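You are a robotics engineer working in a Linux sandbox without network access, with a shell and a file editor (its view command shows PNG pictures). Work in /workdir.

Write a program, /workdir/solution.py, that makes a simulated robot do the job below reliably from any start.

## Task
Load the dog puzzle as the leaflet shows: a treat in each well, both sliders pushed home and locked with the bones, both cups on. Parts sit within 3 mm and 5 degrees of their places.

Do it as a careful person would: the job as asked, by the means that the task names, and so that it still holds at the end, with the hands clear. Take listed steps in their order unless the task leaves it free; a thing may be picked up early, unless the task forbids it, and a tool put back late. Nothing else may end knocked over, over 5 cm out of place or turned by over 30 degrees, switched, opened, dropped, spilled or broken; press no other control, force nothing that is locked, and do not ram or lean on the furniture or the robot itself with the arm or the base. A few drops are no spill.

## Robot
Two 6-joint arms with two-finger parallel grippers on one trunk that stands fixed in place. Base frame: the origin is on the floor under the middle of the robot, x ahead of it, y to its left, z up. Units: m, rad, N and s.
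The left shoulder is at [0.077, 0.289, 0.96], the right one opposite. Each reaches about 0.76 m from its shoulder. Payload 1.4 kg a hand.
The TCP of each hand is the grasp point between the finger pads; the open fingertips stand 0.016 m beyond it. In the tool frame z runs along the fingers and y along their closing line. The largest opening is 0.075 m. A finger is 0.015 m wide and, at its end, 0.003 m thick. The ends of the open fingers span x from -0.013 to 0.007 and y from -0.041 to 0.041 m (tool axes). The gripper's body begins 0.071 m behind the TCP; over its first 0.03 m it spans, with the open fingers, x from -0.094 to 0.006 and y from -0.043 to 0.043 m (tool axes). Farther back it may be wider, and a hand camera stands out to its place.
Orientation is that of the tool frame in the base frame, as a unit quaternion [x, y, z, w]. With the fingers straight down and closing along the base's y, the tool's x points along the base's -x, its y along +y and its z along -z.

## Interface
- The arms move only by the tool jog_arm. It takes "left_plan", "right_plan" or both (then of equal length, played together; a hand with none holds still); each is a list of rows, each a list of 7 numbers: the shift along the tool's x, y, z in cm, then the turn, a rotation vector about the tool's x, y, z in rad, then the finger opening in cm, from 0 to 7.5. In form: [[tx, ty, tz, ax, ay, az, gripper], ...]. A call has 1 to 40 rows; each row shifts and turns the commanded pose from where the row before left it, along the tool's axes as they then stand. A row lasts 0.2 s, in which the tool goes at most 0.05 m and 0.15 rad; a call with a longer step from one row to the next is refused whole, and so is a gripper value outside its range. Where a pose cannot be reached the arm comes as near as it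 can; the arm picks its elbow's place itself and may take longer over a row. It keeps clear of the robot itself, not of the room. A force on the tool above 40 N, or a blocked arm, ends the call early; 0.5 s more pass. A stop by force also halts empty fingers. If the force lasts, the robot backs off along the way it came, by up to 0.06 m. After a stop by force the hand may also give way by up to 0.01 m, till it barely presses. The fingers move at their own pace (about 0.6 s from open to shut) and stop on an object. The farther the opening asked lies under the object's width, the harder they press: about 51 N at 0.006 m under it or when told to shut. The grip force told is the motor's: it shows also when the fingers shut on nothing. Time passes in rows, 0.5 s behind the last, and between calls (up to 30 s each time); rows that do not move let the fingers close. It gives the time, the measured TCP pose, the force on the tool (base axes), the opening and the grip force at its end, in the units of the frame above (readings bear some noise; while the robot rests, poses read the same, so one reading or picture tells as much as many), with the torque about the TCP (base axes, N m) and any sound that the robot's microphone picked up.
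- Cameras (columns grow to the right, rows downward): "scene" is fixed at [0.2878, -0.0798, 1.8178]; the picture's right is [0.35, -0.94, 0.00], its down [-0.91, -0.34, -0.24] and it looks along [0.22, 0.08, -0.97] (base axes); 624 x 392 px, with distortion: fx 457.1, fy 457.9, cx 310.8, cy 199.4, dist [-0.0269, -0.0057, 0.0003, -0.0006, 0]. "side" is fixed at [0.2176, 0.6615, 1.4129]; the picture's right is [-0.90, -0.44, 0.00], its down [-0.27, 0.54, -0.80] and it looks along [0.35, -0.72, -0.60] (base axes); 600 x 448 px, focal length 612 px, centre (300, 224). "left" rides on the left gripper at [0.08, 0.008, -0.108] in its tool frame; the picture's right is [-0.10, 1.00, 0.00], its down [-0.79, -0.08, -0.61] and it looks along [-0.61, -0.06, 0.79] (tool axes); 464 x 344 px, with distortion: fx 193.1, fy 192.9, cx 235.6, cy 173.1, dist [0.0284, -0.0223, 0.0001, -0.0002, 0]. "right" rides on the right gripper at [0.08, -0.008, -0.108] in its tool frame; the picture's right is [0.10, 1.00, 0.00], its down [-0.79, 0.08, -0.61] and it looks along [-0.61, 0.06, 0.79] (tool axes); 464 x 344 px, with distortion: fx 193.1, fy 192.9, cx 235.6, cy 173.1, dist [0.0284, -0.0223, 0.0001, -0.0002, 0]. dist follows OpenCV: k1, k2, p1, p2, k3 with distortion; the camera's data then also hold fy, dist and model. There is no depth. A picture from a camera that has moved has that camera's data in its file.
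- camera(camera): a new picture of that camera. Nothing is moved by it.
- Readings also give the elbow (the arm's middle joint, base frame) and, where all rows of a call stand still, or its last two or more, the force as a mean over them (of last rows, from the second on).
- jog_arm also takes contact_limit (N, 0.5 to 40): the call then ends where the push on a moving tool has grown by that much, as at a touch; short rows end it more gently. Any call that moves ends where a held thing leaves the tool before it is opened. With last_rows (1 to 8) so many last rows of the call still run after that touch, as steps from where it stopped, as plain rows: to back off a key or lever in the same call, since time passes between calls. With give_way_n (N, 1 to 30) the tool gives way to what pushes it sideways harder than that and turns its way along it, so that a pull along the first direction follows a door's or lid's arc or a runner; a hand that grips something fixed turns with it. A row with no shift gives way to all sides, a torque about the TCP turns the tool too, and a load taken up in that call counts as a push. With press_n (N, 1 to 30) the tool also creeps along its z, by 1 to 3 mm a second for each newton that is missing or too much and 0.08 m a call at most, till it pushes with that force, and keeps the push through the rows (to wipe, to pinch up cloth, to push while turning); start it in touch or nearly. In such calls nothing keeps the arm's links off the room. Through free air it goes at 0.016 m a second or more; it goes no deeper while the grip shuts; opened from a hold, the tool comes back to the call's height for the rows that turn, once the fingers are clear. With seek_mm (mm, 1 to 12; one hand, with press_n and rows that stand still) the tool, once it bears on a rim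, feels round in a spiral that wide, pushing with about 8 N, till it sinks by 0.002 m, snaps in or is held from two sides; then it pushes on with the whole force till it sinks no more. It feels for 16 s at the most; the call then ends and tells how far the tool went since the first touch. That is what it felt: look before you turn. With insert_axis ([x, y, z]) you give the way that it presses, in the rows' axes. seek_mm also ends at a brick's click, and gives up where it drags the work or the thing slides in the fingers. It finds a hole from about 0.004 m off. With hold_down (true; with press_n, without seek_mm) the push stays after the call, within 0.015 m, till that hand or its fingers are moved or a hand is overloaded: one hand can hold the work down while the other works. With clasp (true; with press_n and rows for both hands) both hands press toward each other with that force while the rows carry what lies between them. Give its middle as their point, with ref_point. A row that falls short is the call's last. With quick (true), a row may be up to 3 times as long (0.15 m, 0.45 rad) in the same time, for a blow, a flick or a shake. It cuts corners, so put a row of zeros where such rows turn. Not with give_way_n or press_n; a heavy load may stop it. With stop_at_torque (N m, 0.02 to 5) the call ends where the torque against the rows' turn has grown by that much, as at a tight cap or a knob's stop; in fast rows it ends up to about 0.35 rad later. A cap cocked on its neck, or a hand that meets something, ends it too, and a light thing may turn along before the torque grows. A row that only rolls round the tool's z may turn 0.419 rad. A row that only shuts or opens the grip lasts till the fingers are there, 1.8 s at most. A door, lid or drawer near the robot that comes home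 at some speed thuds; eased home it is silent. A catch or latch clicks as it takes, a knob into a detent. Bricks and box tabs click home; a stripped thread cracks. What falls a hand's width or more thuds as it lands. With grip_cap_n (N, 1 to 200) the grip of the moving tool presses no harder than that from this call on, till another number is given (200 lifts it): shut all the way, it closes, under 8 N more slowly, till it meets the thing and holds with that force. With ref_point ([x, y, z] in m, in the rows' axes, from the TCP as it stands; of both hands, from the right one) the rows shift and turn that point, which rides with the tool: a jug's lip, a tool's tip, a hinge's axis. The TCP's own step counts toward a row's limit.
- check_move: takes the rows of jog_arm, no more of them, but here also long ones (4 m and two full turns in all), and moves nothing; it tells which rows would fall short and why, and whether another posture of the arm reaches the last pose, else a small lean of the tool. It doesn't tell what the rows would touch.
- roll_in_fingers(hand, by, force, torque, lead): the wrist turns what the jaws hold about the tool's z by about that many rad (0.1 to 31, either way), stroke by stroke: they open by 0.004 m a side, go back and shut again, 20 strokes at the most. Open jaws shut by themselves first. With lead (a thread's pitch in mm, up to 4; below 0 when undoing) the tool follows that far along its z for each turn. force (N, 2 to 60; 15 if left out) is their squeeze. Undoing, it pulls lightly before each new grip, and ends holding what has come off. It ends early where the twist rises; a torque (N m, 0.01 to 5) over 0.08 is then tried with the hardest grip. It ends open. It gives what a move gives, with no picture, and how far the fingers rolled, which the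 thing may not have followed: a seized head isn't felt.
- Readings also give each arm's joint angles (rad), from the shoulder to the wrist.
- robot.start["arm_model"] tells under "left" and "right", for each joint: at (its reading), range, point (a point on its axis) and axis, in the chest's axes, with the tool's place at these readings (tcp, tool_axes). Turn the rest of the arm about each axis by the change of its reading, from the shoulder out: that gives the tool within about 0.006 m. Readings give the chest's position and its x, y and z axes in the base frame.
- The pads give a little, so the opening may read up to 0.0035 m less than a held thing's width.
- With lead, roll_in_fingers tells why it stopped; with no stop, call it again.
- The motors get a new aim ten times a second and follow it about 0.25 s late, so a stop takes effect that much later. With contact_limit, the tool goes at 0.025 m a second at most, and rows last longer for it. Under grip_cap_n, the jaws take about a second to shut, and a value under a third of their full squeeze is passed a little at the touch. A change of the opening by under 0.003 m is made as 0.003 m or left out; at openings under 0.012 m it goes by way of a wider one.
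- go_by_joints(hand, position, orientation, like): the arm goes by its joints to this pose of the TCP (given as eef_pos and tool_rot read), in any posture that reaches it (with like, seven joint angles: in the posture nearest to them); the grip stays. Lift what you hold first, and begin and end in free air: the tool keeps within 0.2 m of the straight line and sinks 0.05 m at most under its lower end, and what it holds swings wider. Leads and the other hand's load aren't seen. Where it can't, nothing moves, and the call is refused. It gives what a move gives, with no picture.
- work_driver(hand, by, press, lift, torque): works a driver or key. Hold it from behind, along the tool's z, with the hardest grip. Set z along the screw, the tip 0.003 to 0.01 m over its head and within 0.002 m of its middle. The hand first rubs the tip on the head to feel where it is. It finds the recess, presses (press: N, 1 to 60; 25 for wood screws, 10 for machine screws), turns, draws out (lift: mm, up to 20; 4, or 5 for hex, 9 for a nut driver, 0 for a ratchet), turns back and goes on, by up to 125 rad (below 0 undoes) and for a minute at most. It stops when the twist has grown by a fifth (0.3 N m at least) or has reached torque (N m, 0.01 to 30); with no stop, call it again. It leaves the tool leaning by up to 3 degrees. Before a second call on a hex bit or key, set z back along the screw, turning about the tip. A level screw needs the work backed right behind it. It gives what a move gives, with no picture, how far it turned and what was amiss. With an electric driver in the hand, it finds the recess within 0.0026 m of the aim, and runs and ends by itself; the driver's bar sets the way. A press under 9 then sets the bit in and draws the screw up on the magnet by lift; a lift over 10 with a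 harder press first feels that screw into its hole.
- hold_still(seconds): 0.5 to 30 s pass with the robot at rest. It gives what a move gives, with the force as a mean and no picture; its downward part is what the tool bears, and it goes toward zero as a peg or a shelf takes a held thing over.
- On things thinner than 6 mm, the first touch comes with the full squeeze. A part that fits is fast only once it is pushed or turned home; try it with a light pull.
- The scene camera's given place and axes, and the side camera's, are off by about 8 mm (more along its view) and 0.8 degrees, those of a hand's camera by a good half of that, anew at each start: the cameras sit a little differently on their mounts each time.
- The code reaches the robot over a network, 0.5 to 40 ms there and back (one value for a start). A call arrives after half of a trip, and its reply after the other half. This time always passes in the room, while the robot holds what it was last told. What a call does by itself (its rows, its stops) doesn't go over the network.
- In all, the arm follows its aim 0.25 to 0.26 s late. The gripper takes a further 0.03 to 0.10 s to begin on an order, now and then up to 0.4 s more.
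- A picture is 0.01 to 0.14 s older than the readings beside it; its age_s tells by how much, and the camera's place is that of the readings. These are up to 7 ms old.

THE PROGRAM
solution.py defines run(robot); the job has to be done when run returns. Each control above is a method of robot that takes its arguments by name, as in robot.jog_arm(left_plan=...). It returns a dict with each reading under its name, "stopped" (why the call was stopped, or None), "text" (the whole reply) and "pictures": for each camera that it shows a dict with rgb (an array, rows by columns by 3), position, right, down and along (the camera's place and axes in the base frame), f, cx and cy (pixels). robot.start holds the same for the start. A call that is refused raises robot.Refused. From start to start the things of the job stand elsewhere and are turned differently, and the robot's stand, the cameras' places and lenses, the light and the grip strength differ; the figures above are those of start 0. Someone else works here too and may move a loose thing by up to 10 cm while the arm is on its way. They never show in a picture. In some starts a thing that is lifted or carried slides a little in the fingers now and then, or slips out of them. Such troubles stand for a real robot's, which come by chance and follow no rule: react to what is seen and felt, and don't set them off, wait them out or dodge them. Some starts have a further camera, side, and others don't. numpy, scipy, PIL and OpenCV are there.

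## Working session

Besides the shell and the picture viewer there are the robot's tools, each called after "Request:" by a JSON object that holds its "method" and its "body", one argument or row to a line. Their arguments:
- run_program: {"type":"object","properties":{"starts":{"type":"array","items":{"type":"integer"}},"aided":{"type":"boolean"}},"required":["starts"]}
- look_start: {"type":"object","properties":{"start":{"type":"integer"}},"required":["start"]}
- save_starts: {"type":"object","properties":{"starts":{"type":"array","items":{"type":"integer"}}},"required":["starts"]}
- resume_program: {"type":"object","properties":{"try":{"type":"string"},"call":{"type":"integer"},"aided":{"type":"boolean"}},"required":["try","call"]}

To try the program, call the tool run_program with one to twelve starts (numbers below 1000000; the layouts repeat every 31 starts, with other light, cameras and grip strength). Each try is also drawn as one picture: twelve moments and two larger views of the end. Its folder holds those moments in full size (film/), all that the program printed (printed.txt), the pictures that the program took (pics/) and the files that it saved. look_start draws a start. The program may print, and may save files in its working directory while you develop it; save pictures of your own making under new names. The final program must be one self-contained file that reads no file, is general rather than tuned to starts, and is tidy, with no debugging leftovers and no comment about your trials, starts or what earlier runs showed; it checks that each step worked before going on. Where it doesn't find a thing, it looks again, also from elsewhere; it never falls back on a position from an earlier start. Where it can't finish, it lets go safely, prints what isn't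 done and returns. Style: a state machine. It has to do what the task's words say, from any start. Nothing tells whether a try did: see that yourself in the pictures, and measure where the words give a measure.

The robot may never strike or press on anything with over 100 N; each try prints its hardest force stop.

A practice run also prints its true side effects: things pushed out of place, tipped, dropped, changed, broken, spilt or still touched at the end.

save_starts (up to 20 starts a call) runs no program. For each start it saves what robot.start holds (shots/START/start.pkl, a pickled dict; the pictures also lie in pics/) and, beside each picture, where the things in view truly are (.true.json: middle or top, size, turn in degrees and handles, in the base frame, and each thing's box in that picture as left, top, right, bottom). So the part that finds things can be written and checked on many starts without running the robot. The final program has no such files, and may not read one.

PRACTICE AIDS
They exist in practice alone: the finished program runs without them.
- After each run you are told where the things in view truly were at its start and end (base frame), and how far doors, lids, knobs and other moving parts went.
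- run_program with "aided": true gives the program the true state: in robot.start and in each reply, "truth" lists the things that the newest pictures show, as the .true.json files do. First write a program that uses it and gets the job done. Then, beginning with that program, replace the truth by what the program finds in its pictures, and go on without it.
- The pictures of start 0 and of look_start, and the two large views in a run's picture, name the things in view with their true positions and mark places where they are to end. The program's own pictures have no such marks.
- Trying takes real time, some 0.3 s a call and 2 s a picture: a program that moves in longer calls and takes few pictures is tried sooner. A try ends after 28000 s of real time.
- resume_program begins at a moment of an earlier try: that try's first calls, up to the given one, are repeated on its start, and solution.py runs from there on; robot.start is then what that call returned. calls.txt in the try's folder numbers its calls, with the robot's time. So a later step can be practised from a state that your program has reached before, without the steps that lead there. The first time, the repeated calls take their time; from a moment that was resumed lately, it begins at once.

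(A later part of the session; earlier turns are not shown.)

```bash
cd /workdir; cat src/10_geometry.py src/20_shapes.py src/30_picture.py
```

```text
from collections import Counter
from contextlib import suppress
from dataclasses import dataclass
from enum import Enum, auto

import cv2
import numpy as np
from numpy.linalg import inv, norm
from scipy.spatial import ConvexHull
from scipy.spatial.transform import Rotation

MM = 0.001
DEG = np.pi / 180
UP = np.array([0.0, 0.0, 1.0])
TABLE_Z = 0.740


# ---------------------------------------------------------------- geometry

def rot(vector):
    return cv2.Rodrigues(np.array(vector, float))[0]


def rotvec(matrix):
    return Rotation.from_matrix(matrix).as_rotvec()


def about(axis, angle):
    """Rotations about the x, y or z axis (0, 1, 2), one for each angle."""
    out = np.zeros(np.shape(angle) + (3, 3))
    a, b = (axis + 1) % 3, (axis + 2) % 3
    out[..., axis, axis] = 1
    out[..., a, a] = out[..., b, b] = np.cos(angle)
    out[..., b, a], out[..., a, b] = np.sin(angle), -np.sin(angle)
    return out


def pose(matrix=np.eye(3), place=(0, 0, 0)):
    out = np.zeros(np.shape(matrix)[:-2] + (4, 4))
    out[..., :3, :3], out[..., :3, 3], out[..., 3, 3] = matrix, place, 1
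    return out


def shift(*place):
    return pose(place=np.ravel(place))


def flat(x, y, z, yaw=0.0):
    return pose(rot([0, 0, yaw]), (x, y, z))


def from_twist(twist):
    """A pose from (rotation vector, shift)."""
    return pose(rot(twist[:3]), twist[3:])


def to_twist(frame):
    return np.r_[rotvec(frame[:3, :3]), frame[:3, 3]]


def raised(frame, height):
    return shift(0, 0, height) @ frame


def between(start, end, share):
    turn = rotvec(end[:3, :3] @ start[:3, :3].T)
    return pose(rot(share * turn) @ start[:3, :3], start[:3, 3] + share * (end - start)[:3, 3])


def apart(a, b):
    """The distance and the angle between two poses."""
    return norm((a - b)[:3, 3]), norm(rotvec(a[:3, :3].T @ b[:3, :3]))


def carry(frame, points):
    return np.asarray(points) @ frame[:3, :3].T + frame[:3, 3]


def squared(matrix):
    """The rotation nearest to a rounded matrix."""
    u, _, v = np.linalg.svd(matrix)
    return u @ v


def unit(vectors):
    return vectors / np.maximum(norm(vectors, axis=-1, keepdims=True), 1e-12)


def yaw_of(frame):
    return np.arctan2(frame[1, 0], frame[0, 0])


def tilt_of(frame):
    return np.arccos(np.clip(frame[2, 2], -1, 1))


def wrap(angle, period=2 * np.pi):
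    return (angle + period / 2) % period - period / 2


def ramp(value, low, high):
    return np.clip((value - low) / (high - low), 0, 1)


def box_distance(points, half, corner=0.0):
    """Signed distance in the plane from a centred rectangle with round corners."""
    return prism_distance(*(np.abs(points[..., k]) - half[k] + corner for k in (0, 1))) - corner


def prism_distance(beside, above):
    """Signed distance from an upright prism, given those from its walls and from its top."""
    return np.sqrt(np.maximum(beside, 0) ** 2 + np.maximum(above, 0) ** 2) + np.minimum(np.maximum(beside, above), 0)


def inside_hull(planes, points, margin=0.0):
    return (points @ planes[:, :-1].T + planes[:, -1]).max(-1) < margin


def hides(planes, eye, points, margin=0.0):
    """Whether a convex body, given by its planes, lies between the eye and each point."""
    at_eye = planes[:, :3] @ eye + planes[:, 3] - margin
    rate = (points - eye) @ planes[:, :3].T
    cut = -at_eye / np.where(np.abs(rate) < 1e-12, 1e-12, rate)
    enter = np.where(rate < 0, cut, 0).max(1)
    leave = np.where(rate >= 0, cut, 1).min(1)
    return np.maximum(enter, 0) < np.minimum(leave, 1)


# ---------------------------------------------------------------- shapes (written in mm)

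def arc(radius, z, x=0.0, y=0.0, count=32, start=0.0, end=2 * np.pi, stretch=1.0):
    """Points along a level arc, each followed by its outward direction."""
    turn = start + (np.arange(count) + 0.5) / count * (end - start)
    points = np.c_[x + radius * np.cos(turn), y + stretch * radius * np.sin(turn), np.full(count, z)]
    return np.c_[points * MM, unit(np.c_[np.cos(turn), np.sin(turn) / stretch, np.zeros(count)])]


def line(a, b, z, count):
    """Points along a level line, each followed by the direction to the line's right."""
    share = (np.arange(count)[:, None] + 1) / (count + 1)
    points = np.c_[np.multiply(a, 1 - share) + np.multiply(b, share), np.full(count, z)]
    return np.c_[points * MM, np.tile(unit(np.array([b[1] - a[1], a[0] - b[0], 0.0])), (count, 1))]


def mirrored(rows, axes="x"):
    for axis in axes:
        signs = np.ones(rows.shape[1])
        signs[["xy".index(axis), 3 + "xy".index(axis)]] = -1
        rows = np.vstack([rows, rows * signs])
    return rows


def turned(*profile, x=0.0, y=0.0, count=32):
    """The corners of a round body with the given (radius, height) profile."""
    return np.vstack([arc(radius, z, x, y, count)[:, :3] for radius, z in profile])


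def block(xs, ys, zs):
    return np.array([[x, y, z] for x in xs for y in ys for z in zs]) * MM


def planes_of(corners):
    return np.unique(ConvexHull(corners).equations.round(6), axis=0)


def chroma(rgb):
    """Red against green, yellow against blue, and the brightness."""
    light = rgb.mean(-1)
    red, green, blue = np.moveaxis(rgb, -1, 0)
    return (red - green) / (light + 20), ((red + green) / 2 - blue) / (light + 20), light


def like_board(rgb):
    a, b, _ = chroma(rgb)
    return ramp(-a, 0.08, 0.18) * ramp(-b, -0.18, -0.05)


def like_wood(rgb):
    a, b, _ = chroma(rgb)
    return ramp(a, 0.07, 0.12) * ramp(2.6 * a - b, -0.05, 0.05)


def like_metal(rgb):
    a, b, _ = chroma(rgb)
    return ramp(-np.abs(a), -0.16, -0.1) * ramp(-np.abs(b), -0.32, -0.22)


def like_cup(rgb):
    a, b, _ = chroma(rgb)
    return ramp(-a, -0.06, 0.04) * ramp(b, 0.18, 0.32)


def like_slider(rgb):
    a, b, light = chroma(rgb)
    return np.maximum(ramp(a * (light + 20), 35, 60), ramp(a, 0.45, 0.65)) * ramp(b, 0.2, 0.35)


def like_treat(rgb):
    a, b, light = chroma(rgb)
    shade = 1 - 0.7 * ramp(-light, -45, -15)
    return ramp(a, 0.04 * shade, 0.14 * shade) * ramp(b, -0.05, 0.08 * shade)


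def like_bone(rgb):
    a, b, light = chroma(rgb)
    return ramp(-np.abs(a - 0.02), -0.2, -0.11) * ramp(-np.abs(b - 0.08), -0.36, -0.24) * ramp(light, 35, 70)


class Kind:
    """A kind of part. Its frame stands on its foot, z up, x along its length."""

    def __init__(self, name, like, pieces, face, rims, period, colour_weight):
        self.name, self.like, self.pieces = name, like, pieces
        self.face = face                        # the level outline by which it is searched for
        self.rims = np.vstack([face, *rims])    # all level edges that show from above
        self.period = period                    # the turn after which it looks the same; 0: round
        self.colour_weight = colour_weight
        self.planes = [planes_of(piece) for piece in pieces]
        self.corners = np.vstack(pieces)
        self.height = self.corners[:, 2].max()
        self.radius = norm(self.corners[:, :2], axis=1).max()
        self.foot = pieces[0][:, 1].max()       # half the width of what it stands on


QUARTERS = [(1, 1), (1, -1), (-1, 1), (-1, -1)]

TREAT = Kind("treat", like_treat, [turned((11.5, 0), (11.5, 9.5), (7, 12))],
             arc(11.4, 9.6, count=48), [], 0, 0.0)
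SLIDER = Kind("slider", like_slider,
              [np.vstack([turned((5, 0), (5, 5.5), x=20.55 * i, y=16.75 * j, count=12) for i, j in QUARTERS]),
               turned((8.3, 5.5), (8.3, 26))],
              mirrored(np.vstack([line((25.55, 0), (25.55, 16.75), 5.5, 12), line((20.55, 21.75), (0, 21.75), 5.5, 14),
                                  arc(5, 5.5, 20.55, 16.75, 4, 0, np.pi / 2)]), "xy"),
              [arc(8.25, 26)], np.pi, 0.5)
BONE = Kind("bone", like_bone,
            [turned((8, 0), (10, 2.3), (10, 30)), block((-16, 16), (-7, 7), (30, 42))]
            + [turned((6.5, 30), (6.5, 42), x=16 * i, y=5.5 * j, count=16) for i, j in QUARTERS],
            mirrored(np.vstack([line((9.5, 7), (0, 7), 42, 6), arc(6.5, 42, 16, 5.5, 16, -0.8, 2.7)]), "xy"),
            [], np.pi, 0.15)
CUP = Kind("cup", like_cup,
           [turned((25, 0), (26.2, 1.5), (26.2, 15), (23.3, 23.7), (9.1, 31), count=48), turned((9.2, 31), (9.2, 44.9))],
           arc(23.3, 23.7, count=64), [arc(9.2, 44.9)], 0, 0.7)
KNOB_RADIUS = 8.3 * MM
KINDS = [CUP, SLIDER, BONE, TREAT]

# The board's frame lies in the middle of its top, x along its length, the channels towards +y.
BOARD_HALF = np.array([150.1, 95.3]) * MM
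BOARD_HEIGHT = 34 * MM
CHANNEL_Y, CHANNEL_FLOOR = 46.0, -10.0
ENTRY_X, LIP_X, END_X = 26.2, 84.9, 138.3
ENTRY_HALF, LIP_HALF = 22.65, 17.75
HOLE_X, HOLE_RADIUS, HOLE_FLOOR = 73.5, 10.25, -25.0
WELL_X, WELL_RADIUS, WELL_FLOOR = 112.0, 16.7, -25.0
SEAT_X, SEAT_Y, SEAT_RADIUS, SEAT_FLOOR = 87.9, -48.2, 27.0, -6.2
CUP_WELL_RADIUS, CUP_WELL_FLOOR = 17.8, -14.0
TRAY_HALF = np.array([115.0, 125.0]) * MM
TRAY_FLOOR, TRAY_RIM = 4 * MM, 12 * MM
OUTER, RECESS, PAINT = range(3)


def board_edges():
    """Rows of: point, direction to the darker or outer side, sort of edge."""
    low, high = CHANNEL_Y - ENTRY_HALF, CHANNEL_Y + ENTRY_HALF
    near, far = CHANNEL_Y - LIP_HALF, CHANNEL_Y + LIP_HALF
    inward = np.array([1, 1, 1, -1, -1, -1])
    sorts = {
        OUTER: [line((133.2, 95.3), (0, 95.3), 0, 30), line((0, -95.3), (133.2, -95.3), 0, 30),
                line((150.1, -78.4), (150.1, 78.4), 0, 36), arc(16.9, 0, 133.2, 78.4, 5, 0, np.pi / 2),
                arc(16.9, 0, 133.2, -78.4, 5, -np.pi / 2, 0)],
        RECESS: [line((ENTRY_X, high), (LIP_X, high), 0, 20), line((LIP_X, low), (ENTRY_X, low), 0, 20),
                 line((LIP_X, far), (END_X, far), 0, 20), line((END_X, near), (LIP_X, near), 0, 20),
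                 line((ENTRY_X, low), (ENTRY_X, high), 0, 16), line((END_X, far), (END_X, near), 0, 13),
                 arc(HOLE_RADIUS, CHANNEL_FLOOR, HOLE_X, CHANNEL_Y, 24) * inward,
                 arc(WELL_RADIUS, CHANNEL_FLOOR, WELL_X, CHANNEL_Y, 32) * inward,
                 arc(SEAT_RADIUS, 0, SEAT_X, SEAT_Y, 60) * inward,
                 arc(CUP_WELL_RADIUS, SEAT_FLOOR, SEAT_X, SEAT_Y, 36) * inward],
        PAINT: [arc(11.3, 0, 0, -42.95, 14, -np.pi / 2, np.pi / 2, stretch=0.81),
                arc(4.5, 0, 5.5, -21.95, 14, stretch=1.33), arc(4.5, 0, 14.6, -30.85, 14, stretch=1.33)]}
    return mirrored(np.vstack([np.c_[rows, np.full(len(rows), sort)] for sort in sorts for rows in sorts[sort]]))


BOARD_EDGES = board_edges()


def recesses(points):
    """The board's recesses from the shallowest on, each as its signed distance in the plane and its floor."""
    x, y = np.abs(points[..., 0]) / MM, points[..., 1] / MM
    entry, lips = (prism_distance(np.maximum(ENTRY_X - x, x - end), np.abs(y - CHANNEL_Y) - half)
                   for end, half in ((LIP_X, ENTRY_HALF), (END_X, LIP_HALF)))
    seat, hole, well = (np.hypot(x - a, y - b) for a, b in ((SEAT_X, SEAT_Y), (HOLE_X, CHANNEL_Y), (WELL_X, CHANNEL_Y)))
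    rows = [(seat - SEAT_RADIUS, SEAT_FLOOR), (np.minimum(entry, lips), CHANNEL_FLOOR),
            (seat - CUP_WELL_RADIUS, CUP_WELL_FLOOR), (np.minimum(hole - HOLE_RADIUS, well - WELL_RADIUS), WELL_FLOOR)]
    return [(distance * MM, floor * MM) for distance, floor in rows]


def board_height(points, radius=0.0):
    """The height at which a disc would rest at each place."""
    height = np.where(box_distance(points, BOARD_HALF, 17 * MM) > radius, -BOARD_HEIGHT, 0.0)
    for distance, floor in recesses(points):
        height = np.where(distance < -radius, floor, height)
    return height


def board_distance(points):
    beside, z = box_distance(points, BOARD_HALF, 17 * MM), points[..., 2]
    nearest = np.inf
    for distance, floor in recesses(points)[::-1]:
        nearest = np.minimum(nearest, prism_distance(beside, z - floor))
        beside = np.maximum(beside, -distance)
    return np.minimum(nearest, prism_distance(beside, z))


def board_hides(eye, points):
    hidden = np.zeros(len(points), bool)
    for level in np.array([0, SEAT_FLOOR, CHANNEL_FLOOR]) * MM:
        crossing = points + (eye - points) * (level - points[:, 2:]) / (eye[2] - points[:, 2:])
        hidden |= (points[:, 2] < level - 1 * MM) & (board_height(crossing, 0.7 * MM) >= level)
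    return hidden


# The hand, in the tool's frame.
WIDE_OPEN = 75 * MM
PAD = np.array([-2.5, 0, 9.5]) * MM          # the middle of the fingertips
DOWNWARD = np.diag([-1.0, 1.0, -1.0])


def hand_pieces(opening):
    """Convex bodies that cover the fingers and the gripper at this opening."""
    gap = opening / MM / 2
    sections = [block((-8, 5), (gap, gap + 3.2), (16,)), block((-24, 4), (gap, gap + 8.5), (-6,)),
                block((-46, 4), (gap, gap + 20), (-31,)), block((-62, 4), (gap, gap + 33), (-58,))]
    finger = [np.vstack(pair) for pair in zip(sections, sections[1:])]
    rack = block((-72, 6), (-gap - 33, gap + 33), (-58, -71))
    body = block((-94, 8), (-62, 62), (-71, -110))
    return finger + [piece * (1, -1, 1) for piece in finger] + [rack, body]


def hand_points(opening):
    """Points on the fingers, the gripper and its camera."""
    rod = block((0, 78), (-14, 14), (-108, -124))
    camera = block((-13, 13), (-22, 22), (1, -25)) @ about(1, -37.7 * DEG).T + np.array([80, 0, -108]) * MM
    points = []
    for corners in [*hand_pieces(opening), rod, camera]:
        lattice = np.stack(np.meshgrid(*[np.linspace(0, 1, 4)] * 3), -1).reshape(-1, 1, 3)
        lattice = lattice[(lattice % 1 == 0).any(-1).ravel()]
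        points.append(np.prod(1 - np.abs(lattice - block(*[(0, 1)] * 3) / MM), -1) @ corners)
    return np.vstack(points)


def finger_outline(opening):
    """The fingertips' outline as the hand's camera sees it: points, tangents, outward directions."""
    corners = np.array([[-36.2, 1.05, -20.6], [-8.4, 0.55, 15.4], [4.2, 0.55, 15.4],
                        [4.2, 3.3, 15.4], [1.7, 9.1, -6.6], [1.7, 19.0, -30.6]]) * MM
    rows = []
    for k, (count, away) in enumerate([(14, (0, -1, 0)), (4, (0, -1, 0)), (2, UP), (10, (0, 1, 0)), (14, (0, 1, 0))]):
        for point in np.linspace(corners[k], corners[k + 1], count + 2)[1:-1]:
            rows.append([point + (0, opening / 2, 0), unit(corners[k + 1] - corners[k]), away])
    rows = np.array(rows)
    return np.concatenate([rows, rows * (1, -1, 1)]).transpose(1, 0, 2)


# ---------------------------------------------------------------- pictures

LIKELY, SURE = 0.22, 0.5        # merits of a fit


class Picture:
    """One picture with its lens. Poses called `seen` are given in the camera's frame."""

    def __init__(self, data):
        self.data = data
        self.rgb = cv2.GaussianBlur(np.asarray(data["rgb"], np.float32), (0, 0), 0.6)
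        self.size = np.array(self.rgb.shape[1::-1])
        self.focal = np.array([data["f"], data.get("fy", data["f"])])
        self.centre = np.array([data["cx"], data["cy"]])
        self.dist = np.array(data.get("dist", np.zeros(5)), float)
        axes = np.c_[data["right"], data["down"], data["along"]]
        self.told = pose(squared(axes), data["position"])
        self.camera = self.told
        self.blockers = []          # the gripper's pieces, as planes
        self.board = None           # the board's pose, where it may hide things

    def project(self, points):
        xy = points[..., :2] / np.maximum(points[..., 2:], 0.005)
        x, y = xy[..., 0], xy[..., 1]
        k1, k2, p1, p2, k3 = self.dist
        r2 = np.minimum(x * x + y * y, 2.6)
        radial = 1 + r2 * (k1 + r2 * (k2 + r2 * k3))
        bent = np.stack([x * radial + 2 * p1 * x * y + p2 * (r2 + 2 * x * x),
                         y * radial + 2 * p2 * x * y + p1 * (r2 + 2 * y * y)], -1)
        return bent * self.focal + self.centre

    def sample(self, pixels, image=None):
        pixels = np.asarray(pixels, np.float32)
        return cv2.remap(self.rgb if image is None else image, pixels[..., 0], pixels[..., 1],
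                         cv2.INTER_CUBIC, borderMode=cv2.BORDER_REPLICATE)

    def shows(self, points, others=()):
        """Which points (camera frame) lie in the picture, behind neither the gripper nor other bodies."""
        pixels = self.project(points)
        good = (points[:, 2] > 0.03) & (pixels > 3).all(1) & (pixels < self.size - 4).all(1)
        for planes in [*self.blockers, *others]:
            good[good] = ~hides(planes, np.zeros(3), points[good], 1.0 * MM)
        if self.board is not None:
            local = inv(self.board) @ self.camera
            good[good] = ~board_hides(local[:3, 3], carry(local, points[good]))
        return good

    def from_above(self, middle, half, z, cell):
        """The picture laid on the level plane at height z: colours, what is valid, and the places."""
        xs, ys = (np.arange(-round(h / cell), round(h / cell) + 1) * cell + m for m, h in zip(middle, half))
        places = np.stack(np.meshgrid(xs, ys, [z]), -1)[:, :, 0]
        points = carry(inv(self.camera), places)
        coarse = points[::3, ::3]
        valid = self.shows(coarse.reshape(-1, 3)).reshape(coarse.shape[:2])
        valid = cv2.erode(valid.astype(np.uint8), np.ones((2, 2))).repeat(3, 0).repeat(3, 1)
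        return self.sample(self.project(points)), valid[:len(ys), :len(xs)] > 0, places

    def clarity(self, pixels, normals):
        """How plainly the picture has edges across these normals: near 1 on a real outline, near 0 on a pattern."""
        steps = np.stack([normals, -normals, normals[:, ::-1] * (1, -1), normals[:, ::-1] * (-1, 1)], 1)
        level = np.log(np.maximum(self.sample(pixels[:, None] + steps), 0) + 15)
        across, along = (((level[:, k] - level[:, k + 1]) ** 2).sum(-1) for k in (0, 2))
        return float(np.mean((across - along) / (across + along + 0.12 ** 2)))

    def find_edges(self, pixels, normals, reach, judge):
        """Look along each normal for the best edge; give its place and whether there is one.

        judge(inner, outer, step) rates the colours on the two sides of each possible edge.
        """
        along = np.arange(-reach - 2, reach + 2.01, 0.5)
        colours = self.sample(pixels[:, None] + normals[:, None] * along[:, None])
        step = colours[:, 5:-3] - colours[:, 3:-5]
        strength, fitness = judge(colours[:, :-8], colours[:, 8:], step)
        peak = np.zeros(strength.shape, bool)
        peak[:, 1:-1] = (strength[:, 1:-1] >= strength[:, 2:]) & (strength[:, 1:-1] > strength[:, :-2])
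        along = along[4:-4]
        score = np.sqrt(np.maximum(strength, 0)) * fitness * peak * np.exp(-0.7 * (along / reach) ** 2)
        rows, best = np.arange(len(pixels)), np.clip(score.argmax(1), 1, len(along) - 2)
        before, at, after = (strength[rows, best + k] for k in (-1, 0, 1))
        offset = along[best] + 0.25 * np.clip((before - after) / np.minimum(before - 2 * at + after, -1e-6), -1, 1)
        return pixels + normals * offset[:, None], (score[rows, best] > 0.5) & (at > 2.5)


@dataclass
class Fit:
    seen: np.ndarray
    agree: int = 0              # edge points that lie on the model
    share: float = 0.0          # their share of the points that should show
    clarity: float = 0.0
    anchor: np.ndarray = None   # the frame in which the information is given
    information: np.ndarray = None

    @property
    def merit(self):
        return self.share * self.clarity if self.agree >= 14 else 0.0


def best_fit(fits):
    """The best of some fits, which are made only till one is beyond doubt."""
    best = next(fits)
    while best.merit < SURE and (fit := next(fits, None)):
        best = max(best, fit, key=lambda fit: fit.merit)
    return best


def fit_edges(picture, seen, outline, reaches, sigma, anchor=None, prior=None):
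    """Move a model till its outline lies on the picture's edges.

    outline(seen) gives model points, their normals in the picture and a judge for find_edges.
    The pose stays near `prior` by `sigma` (3 turns, 3 shifts) in the frame `anchor`.
    """
    prior = seen if prior is None else prior
    anchor = prior if anchor is None else anchor
    base = inv(anchor) @ prior
    twist = to_twist(inv(anchor) @ seen @ inv(base))
    stiffness = np.diag(1 / np.square(sigma))
    for reach in reaches:
        points, all_normals, judge = outline(seen)
        if len(points) < 8:
            return Fit(seen)
        edges, found = picture.find_edges(picture.project(carry(seen, points)), all_normals, reach, judge)
        local, edges, normals = carry(base, points[found]), edges[found], all_normals[found]
        for _ in range(4):
            arms = local @ rot(twist[:3]).T
            placed = carry(anchor, arms + twist[3:])
            pixels = picture.project(placed)
            miss = ((pixels - edges) * normals).sum(1)
            slope = np.stack([((picture.project(placed + 1e-6 * axis) - pixels) * normals).sum(1)
                              for axis in anchor[:3, :3].T], 1) / 1e-6
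            jacobian = np.c_[np.cross(arms, slope), slope]
            weight = 1 / (1 + (miss / (0.4 * reach)) ** 2) ** 2 / (0.4 * reach) ** 2
            information = jacobian.T @ (jacobian * weight[:, None])
            change = -np.linalg.solve(information + stiffness, jacobian.T @ (weight * miss) + stiffness @ twist)
            twist = np.r_[rotvec(rot(change[:3]) @ rot(twist[:3])), twist[3:] + change[3:]]
        seen = anchor @ from_twist(twist) @ base
    agree = int((np.abs(miss) < 0.8).sum())
    clarity = picture.clarity(picture.project(carry(seen, points)), all_normals)
    return Fit(seen, agree, agree / len(points), clarity, anchor, information)


def outward(picture, seen, points, tangents, away):
    """Normals in the picture of model edges, pointing to the side of `away`."""
    pixels = picture.project(carry(seen, points))
    run = picture.project(carry(seen, points + 1e-4 * tangents)) - pixels
    normals = unit(np.c_[run[:, 1], -run[:, 0]])
    side = ((picture.project(carry(seen, points + 1e-4 * away)) - pixels) * normals).sum(1)
    return normals * np.where(side < 0, -1, 1)[:, None]


def silhouette(picture, seen, pieces, others=(), spacing=1.5):
    """Model points on the outer outline of a body of convex pieces, with their normals."""
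    hulls = []
    for piece in pieces:
        pixels = picture.project(carry(seen, piece))
        order = cv2.convexHull(pixels.astype(np.float32), returnPoints=False).ravel()
        order = np.r_[order, order[0]]
        sides = np.diff(pixels[order], axis=0)
        normals = unit(np.c_[sides[:, 1], -sides[:, 0]])
        lines = np.c_[normals, -(normals * pixels[order[:-1]]).sum(1)]
        length = np.r_[0, np.cumsum(norm(sides, axis=1))]
        at = np.linspace(0, length[-1], int(np.clip(length[-1] / spacing, 4, 400)), endpoint=False)
        side = np.searchsorted(length, at, "right") - 1
        share = ((at - length[side]) / (length[side + 1] - length[side]))[:, None]
        hulls.append((piece[order[side]] * (1 - share) + piece[order[side + 1]] * share, normals[side], lines))
    kept = []
    for points, normals, own in hulls:
        beyond = picture.project(carry(seen, points)) + normals
        free = picture.shows(carry(seen, points), others)
        for _, _, lines in hulls:
            if lines is not own:
                free &= ~inside_hull(lines, beyond, 0.3)
        kept.append(np.c_[points, normals][free])
    kept = np.vstack(kept)
    return kept[:, :3], kept[:, 3:]
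```

```bash
cd /workdir; cat src/40_finders.py src/50_arm.py
```

```text
# ---------------------------------------------------------------- finding the board, the fingers and the parts

def bodies(kind, seen):
    """The planes of a part's pieces in the camera's frame."""
    return [planes @ inv(seen) for planes in kind.planes]


def fit_board(picture, seen, reaches, sigma, others=(), anchor=None, prior=None):
    def outline(seen):
        points, away, sort = BOARD_EDGES[:, :3], BOARD_EDGES[:, 3:6], BOARD_EDGES[:, 6]
        eye = inv(seen)[:3, 3]
        keep = picture.shows(carry(seen, points), others) & ~board_hides(eye, points)
        points, away, sort = points[keep], away[keep], sort[keep, None]
        skyline = (sort == OUTER) & (((eye - points) * away).sum(1, keepdims=True) < 0)

        def judge(inner, outer, step):
            before, after = like_board(inner), like_board(outer)
            teal = step[..., 0] - step[..., 1:].mean(-1)
            fitness = np.where(sort == PAINT, after * (inner[..., 0] > 1.3 * outer[..., 0]),
                               before * np.where(skyline, 1 - after, after))
            return np.where(skyline, teal, -step.mean(-1)), fitness

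        return points, outward(picture, seen, points, np.cross(away, UP), away), judge

    return fit_edges(picture, seen, outline, reaches, sigma, anchor, prior)


def fit_fingers(picture, seen, opening):
    points, tangents, away = finger_outline(opening)

    def judge(inner, outer, step):
        a, b, light = chroma(inner)
        dark_grey = ramp(-np.hypot(a, b), -0.32, -0.17) * ramp(-light, -120, -80)
        return norm(step, axis=-1), dark_grey * ramp(norm(outer - inner, axis=-1), 8, 25)

    def outline(seen):
        return points, outward(picture, seen, points, tangents, away), judge

    return fit_edges(picture, seen, outline, (14, 10, 7, 5, 3, 2), [0.4 * DEG] * 3 + [5 * MM] * 3)


def on_outline(picture, seen, pieces, points):
    """Which of a body's points lie on its outer outline."""
    pixels = picture.project(carry(seen, points))
    within = np.zeros(len(points), bool)
    for piece in pieces:
        within |= inside_hull(ConvexHull(picture.project(carry(seen, piece))).equations, pixels, -1.2)
    return ~within


def fit_part(picture, kind, seen, reaches, sigma, anchor=None, prior=None, others=()):
    def outline(seen):
        eye = inv(seen)[:3, 3]
        points, away = kind.rims[:, :3], kind.rims[:, 3:]
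        keep = picture.shows(carry(seen, points), others) & (eye[2] > points[:, 2])
        for planes in kind.planes:
            keep &= ~hides(planes, eye, points + 0.6 * MM * (away + UP))
        keep &= ~on_outline(picture, seen, kind.pieces, points)
        points, away = points[keep], away[keep]
        outer_points, outer_normals = silhouette(picture, seen, kind.pieces, others)
        normals = np.vstack([outward(picture, seen, points, np.cross(away, UP), away), outer_normals])
        within = np.arange(len(normals))[:, None] < len(points)

        def judge(inner, outer, step):
            beyond = kind.like(outer)
            return norm(step, axis=-1), kind.like(inner) * np.where(within, 0.4 + 0.6 * beyond, 1 - 0.6 * beyond)

        return np.vstack([points, outer_points]), normals, judge

    return fit_edges(picture, seen, outline, reaches, sigma, anchor, prior)


def match_face(picture, kind, middle, half, floor, cell):
    """Rate every place round `middle` for an upright part. Gives the scores, the best yaws and the places."""
    rgb, valid, places = picture.from_above(middle, half, floor + kind.face[0, 2], cell)
    level = np.log(np.maximum(rgb, 0) + 25)
    gx, gy = (cv2.Sobel(level, cv2.CV_32F, *order) / 8 for order in ((1, 0), (0, 1)))
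    energy = (gx * gx + gy * gy).sum(-1) + (18 * cell) ** 2 + 0.012 ** 2
    directions = [(gx * gx - gy * gy).sum(-1) / energy * valid, 2 * (gx * gy).sum(-1) / energy * valid]
    colour = (kind.like(rgb) * valid).astype(np.float32)
    radius = int(kind.radius / cell + 6 * MM / cell) + 1
    grid = np.stack(np.meshgrid(*[np.arange(-radius, radius + 1)] * 2), -1)
    scores = []
    yaws = np.arange(0, kind.period, 10 * DEG) if kind.period else np.zeros(1)
    for yaw in yaws:
        points, away = (kind.face[:, k:k + 3] @ rot([0, 0, yaw]).T for k in (0, 3))
        offsets = grid[:, :, None] - points[:, :2] / cell
        near = np.prod(np.maximum(1 - np.abs(offsets), 0), -1) / len(points)
        angle = 2 * np.arctan2(away[:, 1], away[:, 0])
        edge = sum(cv2.filter2D(image, -1, (near @ wave(angle)).astype(np.float32))
                   for image, wave in zip(directions, (np.cos, np.sin)))
        nearest = norm(offsets, axis=-1).argmin(-1)
        beyond = ((grid * cell - points[nearest, :2]) * away[nearest, :2]).sum(-1)
        inner, outer = (cv2.filter2D(colour, -1, (zone / zone.sum()).astype(np.float32))
                        for zone in (beyond < -1.5 * MM, (beyond > 2 * MM) & (beyond < 6 * MM)))
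        scores.append(ramp(inner, 0.2, 0.6) * ((1 - kind.colour_weight) * edge + kind.colour_weight * (inner - outer)))
    return np.max(scores, 0), yaws[np.argmax(scores, 0)], places


def peaks(scores, yaws, places, floor, least, spacing):
    """The best matches as (score, pose), no two nearer than `spacing`."""
    scores, found = scores.copy(), []
    while scores.max() > least and len(found) < 8:
        best = np.unravel_index(scores.argmax(), scores.shape)
        found.append((float(scores[best]), flat(*places[best][:2], floor, yaws[best])))
        scores[norm(places - places[best], axis=-1) < spacing] = 0
    return found


def match_rectangle(mask, valid, places, half, cell):
    """The pose of the rectangle that a mask fills best, and how well."""
    image = ((2 * mask - 1) * valid).astype(np.float32)
    radius = int(norm(half) / cell) + 6
    grid = np.stack(np.meshgrid(*[np.arange(-radius, radius + 1) * cell] * 2), -1)

    def rate(yaw):
        beyond = box_distance(grid @ rot([0, 0, yaw])[:2, :2], half, 15 * MM)
        inner, outer = (beyond < 0) & (beyond > -0.04), (beyond > 0) & (beyond < 0.012)
        scores = cv2.filter2D(image, -1, (0.7 * inner / inner.sum() - 0.3 * outer / outer.sum()).astype(np.float32))
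        best = np.unravel_index(scores.argmax(), scores.shape)
        return float(scores[best]), yaw, tuple(places[best])

    _, yaw, _ = max(map(rate, np.arange(0, np.pi, 6 * DEG)))
    score, yaw, place = max(map(rate, yaw + np.arange(-4, 5) * DEG))
    return score, flat(*place, yaw)


def search_board(picture, middle, half, reaches, sigma, others=()):
    """Find the board anywhere in a region, whichever way round it lies."""
    rgb, valid, places = picture.from_above(middle, half, TABLE_Z + BOARD_HEIGHT, 4 * MM)
    _, rough = match_rectangle(like_board(rgb), valid, places, BOARD_HALF, 4 * MM)
    guesses = [inv(picture.camera) @ rough @ flat(0, 0, 0, turn) for turn in (0, np.pi)]
    return max((fit_board(picture, seen, reaches, sigma, others, seen) for seen in guesses),
               key=lambda fit: fit.agree)


# ---------------------------------------------------------------- the arms
# The joints, in order: turn, shoulder, elbow, wrist pitch, wrist sway, roll.

SHOULDER_OUT, UPPER_ARM, FOREARM, FOREARM_BEND, WRIST_LINK = 0.020, 0.2640, 0.2522, 0.2401, 0.0740
WRIST_TO_TCP = np.array([0.0440, 0.0, 0.1663])
JOINT_LOW = np.array([-1.8, -1.535, 0.35, -1.535, -1.535, -2.059])
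JOINT_HIGH = np.array([1.8, 2.059, 3.05, 1.535, 1.535, 2.059])

# How a real arm differs from its readings: what to expect of each term, and how sure that is.
OFFSET, WANDER, SAG, PLAY, STAND, MOUNT = range(6)
ERROR_MEAN = np.array([[0] * 6, [0] * 6, [0, 23, 44, 14, 17, 0], [2.9, 1.2, 0.8, 0.8, 1.5, 1.3], [0] * 6, [0] * 6]) / 1e3
ERROR_SIGMA = np.array([[25, 30, 30, 50, 30, 30], [1.5, 1.5, 2, 2.5, 2.5, 2.5], [0, 12, 20, 15, 15, 0], [0.8] * 6,
                        [15, 15, 3, 8, 8, 8], [8, 8, 8, 4, 4, 4]]) / 1e3


def forward(joints):
    turn, shoulder, elbow, pitch, sway, roll = np.moveaxis(joints, -1, 0)
    links = [(UPPER_ARM, shoulder), (FOREARM, shoulder + elbow - FOREARM_BEND), (WRIST_LINK, shoulder + elbow + pitch)]
    out = SHOULDER_OUT + sum(length * np.sin(angle) for length, angle in links)
    up = sum(length * np.cos(angle) for length, angle in links)
    matrix = about(2, turn) @ about(1, shoulder + elbow + pitch) @ about(0, sway) @ about(2, roll)
    return pose(matrix, np.stack([out * np.cos(turn), out * np.sin(turn), up], -1) + matrix @ WRIST_TO_TCP)


def inverse(frame):
    """The joints for a tool pose; beyond its reach the arm is stretched out."""
    x, y, z = np.moveaxis(frame[..., :3, 3] - frame[..., :3, :3] @ WRIST_TO_TCP, -1, 0)
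    turn = np.arctan2(y, x)
    m = about(2, -turn) @ frame[..., :3, :3]
    hand = np.arctan2(m[..., 0, 2], m[..., 2, 2]) % (2 * np.pi)
    out, up = np.hypot(x, y) - SHOULDER_OUT - WRIST_LINK * np.sin(hand), z - WRIST_LINK * np.cos(hand)
    bend = np.arccos(np.clip((out ** 2 + up ** 2 - UPPER_ARM ** 2 - FOREARM ** 2) / (2 * UPPER_ARM * FOREARM), -1, 1))
    shoulder = np.arctan2(out, up) - np.arctan2(FOREARM * np.sin(bend), UPPER_ARM + FOREARM * np.cos(bend))
    elbow = bend + FOREARM_BEND
    return np.stack([turn, shoulder, elbow, hand - shoulder - elbow, np.arcsin(np.clip(-m[..., 1, 2], -1, 1)),
                     np.arctan2(m[..., 1, 0], m[..., 1, 1])], -1)


def joint_room(joints):
    return np.minimum(joints - JOINT_LOW, JOINT_HIGH - joints).min(-1)


def joint_loads(joints):
    """The arm's own weight on each joint, up to a factor."""
    _, shoulder, elbow, pitch, sway, roll = np.moveaxis(joints, -1, 0)
    hand = shoulder + elbow + pitch
    lever = about(0, sway) @ about(2, roll) @ np.array([0.022, 0, 0.1]) + (0, 0, WRIST_LINK)
    upper, fore = UPPER_ARM * np.sin(shoulder), FOREARM * np.sin(shoulder + elbow - FOREARM_BEND)
    last = lever[..., 0] * np.cos(hand) + lever[..., 2] * np.sin(hand)
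    return np.stack([0 * hand, 2.5 * upper + 1.5 * fore + 0.5 * last, 1.5 * fore + 0.5 * last, 5 * last,
                     -5 * lever[..., 1] * np.cos(hand), 0 * hand], -1)


class Belief:
    """A Kalman filter for what no reading tells: the errors of both arms, and the board's place."""

    def __init__(self):
        self.mean = np.r_[ERROR_MEAN.ravel(), ERROR_MEAN.ravel(), 0, 0, 0]
        self.cov = np.diag(np.r_[ERROR_SIGMA.ravel(), ERROR_SIGMA.ravel(), 1, 1, 1] ** 2)
        self.of_arm = dict(zip(("left", "right"), np.arange(72).reshape(2, 6, 6)))
        self.of_board = np.arange(72, 75)

    def board(self, state=None):
        x, y, yaw = (self.mean if state is None else state)[self.of_board]
        return flat(x, y, TABLE_Z + BOARD_HEIGHT, yaw)

    def fade(self, index, kept, sigma):
        """Keep only a share of what is known about some terms."""
        self.mean[index] *= kept
        self.cov[index] *= kept
        self.cov[:, index] *= kept
        self.loosen(index, np.sqrt(1 - kept ** 2) * np.asarray(sigma))

    def loosen(self, index, sigma):
        self.cov[index, index] += np.square(sigma)

    def put_board(self, frame):
        self.fade(self.of_board, 0, (0.012, 0.012, 2 * DEG))
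        self.mean[self.of_board] = *frame[:2, 3], yaw_of(frame)

    def update(self, predict, fit, noise, gate=np.inf):
        """Take in a fitted pose unless it is too surprising; predict(state) gives the pose to expect."""
        def miss(state):
            return to_twist(inv(fit.anchor) @ fit.seen @ inv(predict(state)) @ fit.anchor)

        state = self.mean
        for _ in range(2):
            now = miss(state)
            slope = np.stack([now - miss(state + step) for step in 1e-6 * np.eye(len(state))], 1) / 1e-6
            spread = slope @ self.cov @ slope.T + noise
            news = now + slope @ (state - self.mean)
            gain = self.cov @ slope.T @ inv(spread)
            state = self.mean + gain @ news
        if news @ inv(spread) @ news > gate:
            return False
        self.mean, self.cov = state, self.cov - gain @ spread @ gain.T
        return True


class Trouble(Exception):
    """A move ended early."""


class Lag:
    """How far a joint rests short of its aim: a droop, and a friction against the way it came. Learnt on the way."""

    def __init__(self):
        self.terms = np.r_[np.zeros(6), 2.5, 7, 5, 5.5, 4, 4.5] / 1e3
        self.cov = np.diag(np.square(np.r_[1.5, 4, 4, 3, 2, 2, 1.2, 3, 3, 2, 2, 2] / 1e3))

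    def of(self, heading):
        return self.terms[:6] + heading * self.terms[6:]

    def learn(self, joints, heading, lag):
        steps = inv(forward(joints)) @ forward(joints + 1e-5 * np.eye(6))
        to_joints = inv(np.stack([to_twist(step) for step in steps], 1) / 1e-5)
        noise = to_joints @ np.diag(np.square([0.002] * 3 + [0.6 * MM] * 3)) @ to_joints.T
        noise += np.diag(np.where(heading == 0, 1, 0.002) ** 2)
        slope = np.c_[np.eye(6), np.diag(heading)]
        self.cov += np.diag(np.r_[np.full(6, 0.0004), np.full(6, 0.0001)] ** 2)
        gain = self.cov @ slope.T @ inv(slope @ self.cov @ slope.T + noise)
        self.terms += gain @ (lag - self.of(heading))
        self.cov -= gain @ slope @ self.cov


def eased(corners, pace):
    """Joints at even steps along a list of joints; the last steps grow ever shorter."""
    frames = forward(corners)
    lengths = [distance + 0.3 * angle + 1e-9 for distance, angle in map(apart, frames[:-1], frames[1:])]
    along = np.r_[0, np.cumsum(np.maximum(lengths, 0.25 * np.abs(np.diff(corners, axis=0)).max(1)))]
    stops, step = [along[-1]], 0.8 * MM
    while stops[0] > 0:
        stops.insert(0, max(stops[0] - min(step, pace), 0))
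        step *= 1.8
    return np.stack([np.interp(stops, along, column) for column in corners.T], 1)


class Arm:
    """One arm. Its methods take and give true poses of the tool, as well as the belief knows them."""

    def __init__(self, robot, side, belief):
        self.robot, self.side, self.belief, self.index = robot, side, belief, belief.of_arm[side]
        self.mirror = -1 if side == "left" else 1
        points = robot.start["arm_model"][side]["point"]
        self.base = shift(np.add(robot.start["chest position"], (*points[0][:2], points[1][2])))
        self.reply = robot.start
        self.joints = self.joints_read()
        self.aim, self.aim_known = self.joints, False
        self.slack = np.zeros(6)                # where each joint lies in its play, from -1 to 1
        self.lag = Lag()
        self.opening = WIDE_OPEN
        self.mount = inv(self.base @ forward(self.joints)) @ Picture(robot.start["pictures"][side]).told

    def read(self, name):
        return self.reply[f"{self.side}_{name}"]

    def joints_read(self):
        turn, shoulder, _, elbow, pitch, sway, roll = self.read("joint angles")
        return np.array([self.mirror * turn, shoulder, elbow, pitch, self.mirror * (sway - np.pi / 2), self.mirror * roll])

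    def errors(self, state=None):
        return (self.belief.mean if state is None else state)[self.index]

    def pose(self, state=None, joints=None):
        errors, joints = self.errors(state), self.joints if joints is None else joints
        true = joints + errors[OFFSET] + errors[WANDER] + errors[SAG] * joint_loads(joints) + errors[PLAY] * self.slack
        return self.base @ from_twist(errors[STAND]) @ forward(true)

    def lens(self, state=None):
        """The hand's camera in the tool's frame."""
        return self.mount @ from_twist(self.errors(state)[MOUNT])

    def joints_for(self, frames):
        errors = self.errors()
        true = inverse(inv(self.base @ from_twist(errors[STAND])) @ frames)
        joints = unloaded = true - errors[OFFSET] - errors[WANDER] - errors[PLAY] * self.slack
        for _ in range(3):
            joints = unloaded - errors[SAG] * joint_loads(joints)
        return joints

    def reaches(self, frames, room=0.05):
        return joint_room(self.joints_for(frames)) > room

    def take(self, reply):
        self.reply, before = reply, self.joints
        self.joints = self.joints_read()
        step = self.joints - before
        self.belief.fade(self.index[WANDER], np.exp(-norm(step) / 0.3 - 0.05), ERROR_SIGMA[WANDER])
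        self.slack = np.clip(self.slack - step / ERROR_MEAN[PLAY], -1, 1)

    def jog(self, rows, **options):
        """Play rows of (turn, shift) with the present opening. Tells why they ended early, if they did."""
        plan = [[*map(float, np.r_[100 * row[3:], row[:3]]), round(100 * self.opening, 2)] for row in rows]
        self.take(self.robot.jog_arm(**{f"{self.side}_plan": plan}, **options))
        early = self.reply["stopped"] or next((key for key in self.reply if "out of reach" in key), None)
        if early:
            self.aim, self.aim_known = self.joints + self.lag.of(0), False
        return early

    def follow(self, path, pace=0.04, free=True):
        """Move through a list of joints, leading each joint by its lag and its play."""
        aims, last, lead, heading = [self.aim], self.joints, self.aim - self.joints, np.zeros(6)
        for joints in path:
            moves = np.abs(joints - last) > 0.0008
            heading, last = np.where(moves, np.sign(joints - last), heading), np.where(moves, joints, last)
            play = np.abs(self.errors()[PLAY]) * (heading + self.slack)
            lead = np.where(moves, self.lag.of(heading) + play, lead)
            aims.append(np.clip(last + lead, JOINT_LOW + 0.003, JOINT_HIGH - 0.003))
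        frames = forward(eased(np.array(aims), pace))
        rows = [to_twist(step) for step in inv(frames[:-1]) @ frames[1:]]
        self.aim = aims[-1]
        for first in range(0, len(rows), 40):
            early = self.jog(rows[first:first + 40])
            if early:
                raise Trouble(early)
        if len(path) > 2:
            self.slack = np.where(heading != 0, -heading, self.slack)
        if free and self.aim_known:
            self.lag.learn(self.joints, heading, self.aim - self.joints)

    def line(self, start, end):
        distance, angle = apart(start, end)
        count = int(max(distance / 0.012, angle / 0.1)) + 1
        return [self.joints_for(between(start, end, (k + 1) / count)) for k in range(count)]

    def move(self, *goals, pace=0.015, free=True):
        """Go through poses in straight lines."""
        corners = [self.pose(), *goals]
        self.follow([joints for ends in zip(corners, corners[1:]) for joints in self.line(*ends)], pace, free)

    def miss(self, goal):
        """What the fingertips lack to be at a goal."""
        return carry(goal, PAD) - carry(self.pose(), PAD)

    def settle(self, goal):
        """Go to a pose close by, and make up for what the readings show to be missing."""
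        aim = goal
        for _ in range(3):
            self.move(aim)
            if norm(self.miss(goal)) < 1.1 * MM:
                break
            aim = shift(np.clip(0.6 * self.miss(goal), -2 * MM, 2 * MM)) @ aim

    def go_by_joints(self, joints):
        """Go through free air to a pose that is given whole, after which the aim is known again."""
        goal = self.base @ forward(joints)
        turn, shoulder, elbow, pitch, sway, roll = map(float, joints)
        self.take(self.robot.go_by_joints(
            hand=self.side, position=goal[:3, 3].tolist(), orientation=Rotation.from_matrix(goal[:3, :3]).as_quat().tolist(),
            like=[self.mirror * turn, shoulder, 0.0, elbow, pitch, np.pi / 2 + self.mirror * sway, self.mirror * roll]))
        self.aim, self.aim_known = joints, not self.reply["stopped"]

    def grip(self, opening, force=None):
        self.opening = float(np.clip(opening, 0, WIDE_OPEN))
        self.jog([np.zeros(6)], **({"grip_cap_n": force} if force else {}))

    def look(self):
        picture = Picture(self.robot.camera(camera=self.side)["pictures"][self.side])
        picture.camera = self.pose() @ self.lens()
        picture.blockers = [planes_of(piece) @ self.lens() for piece in hand_pieces(self.read("opening"))]
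        return picture
```

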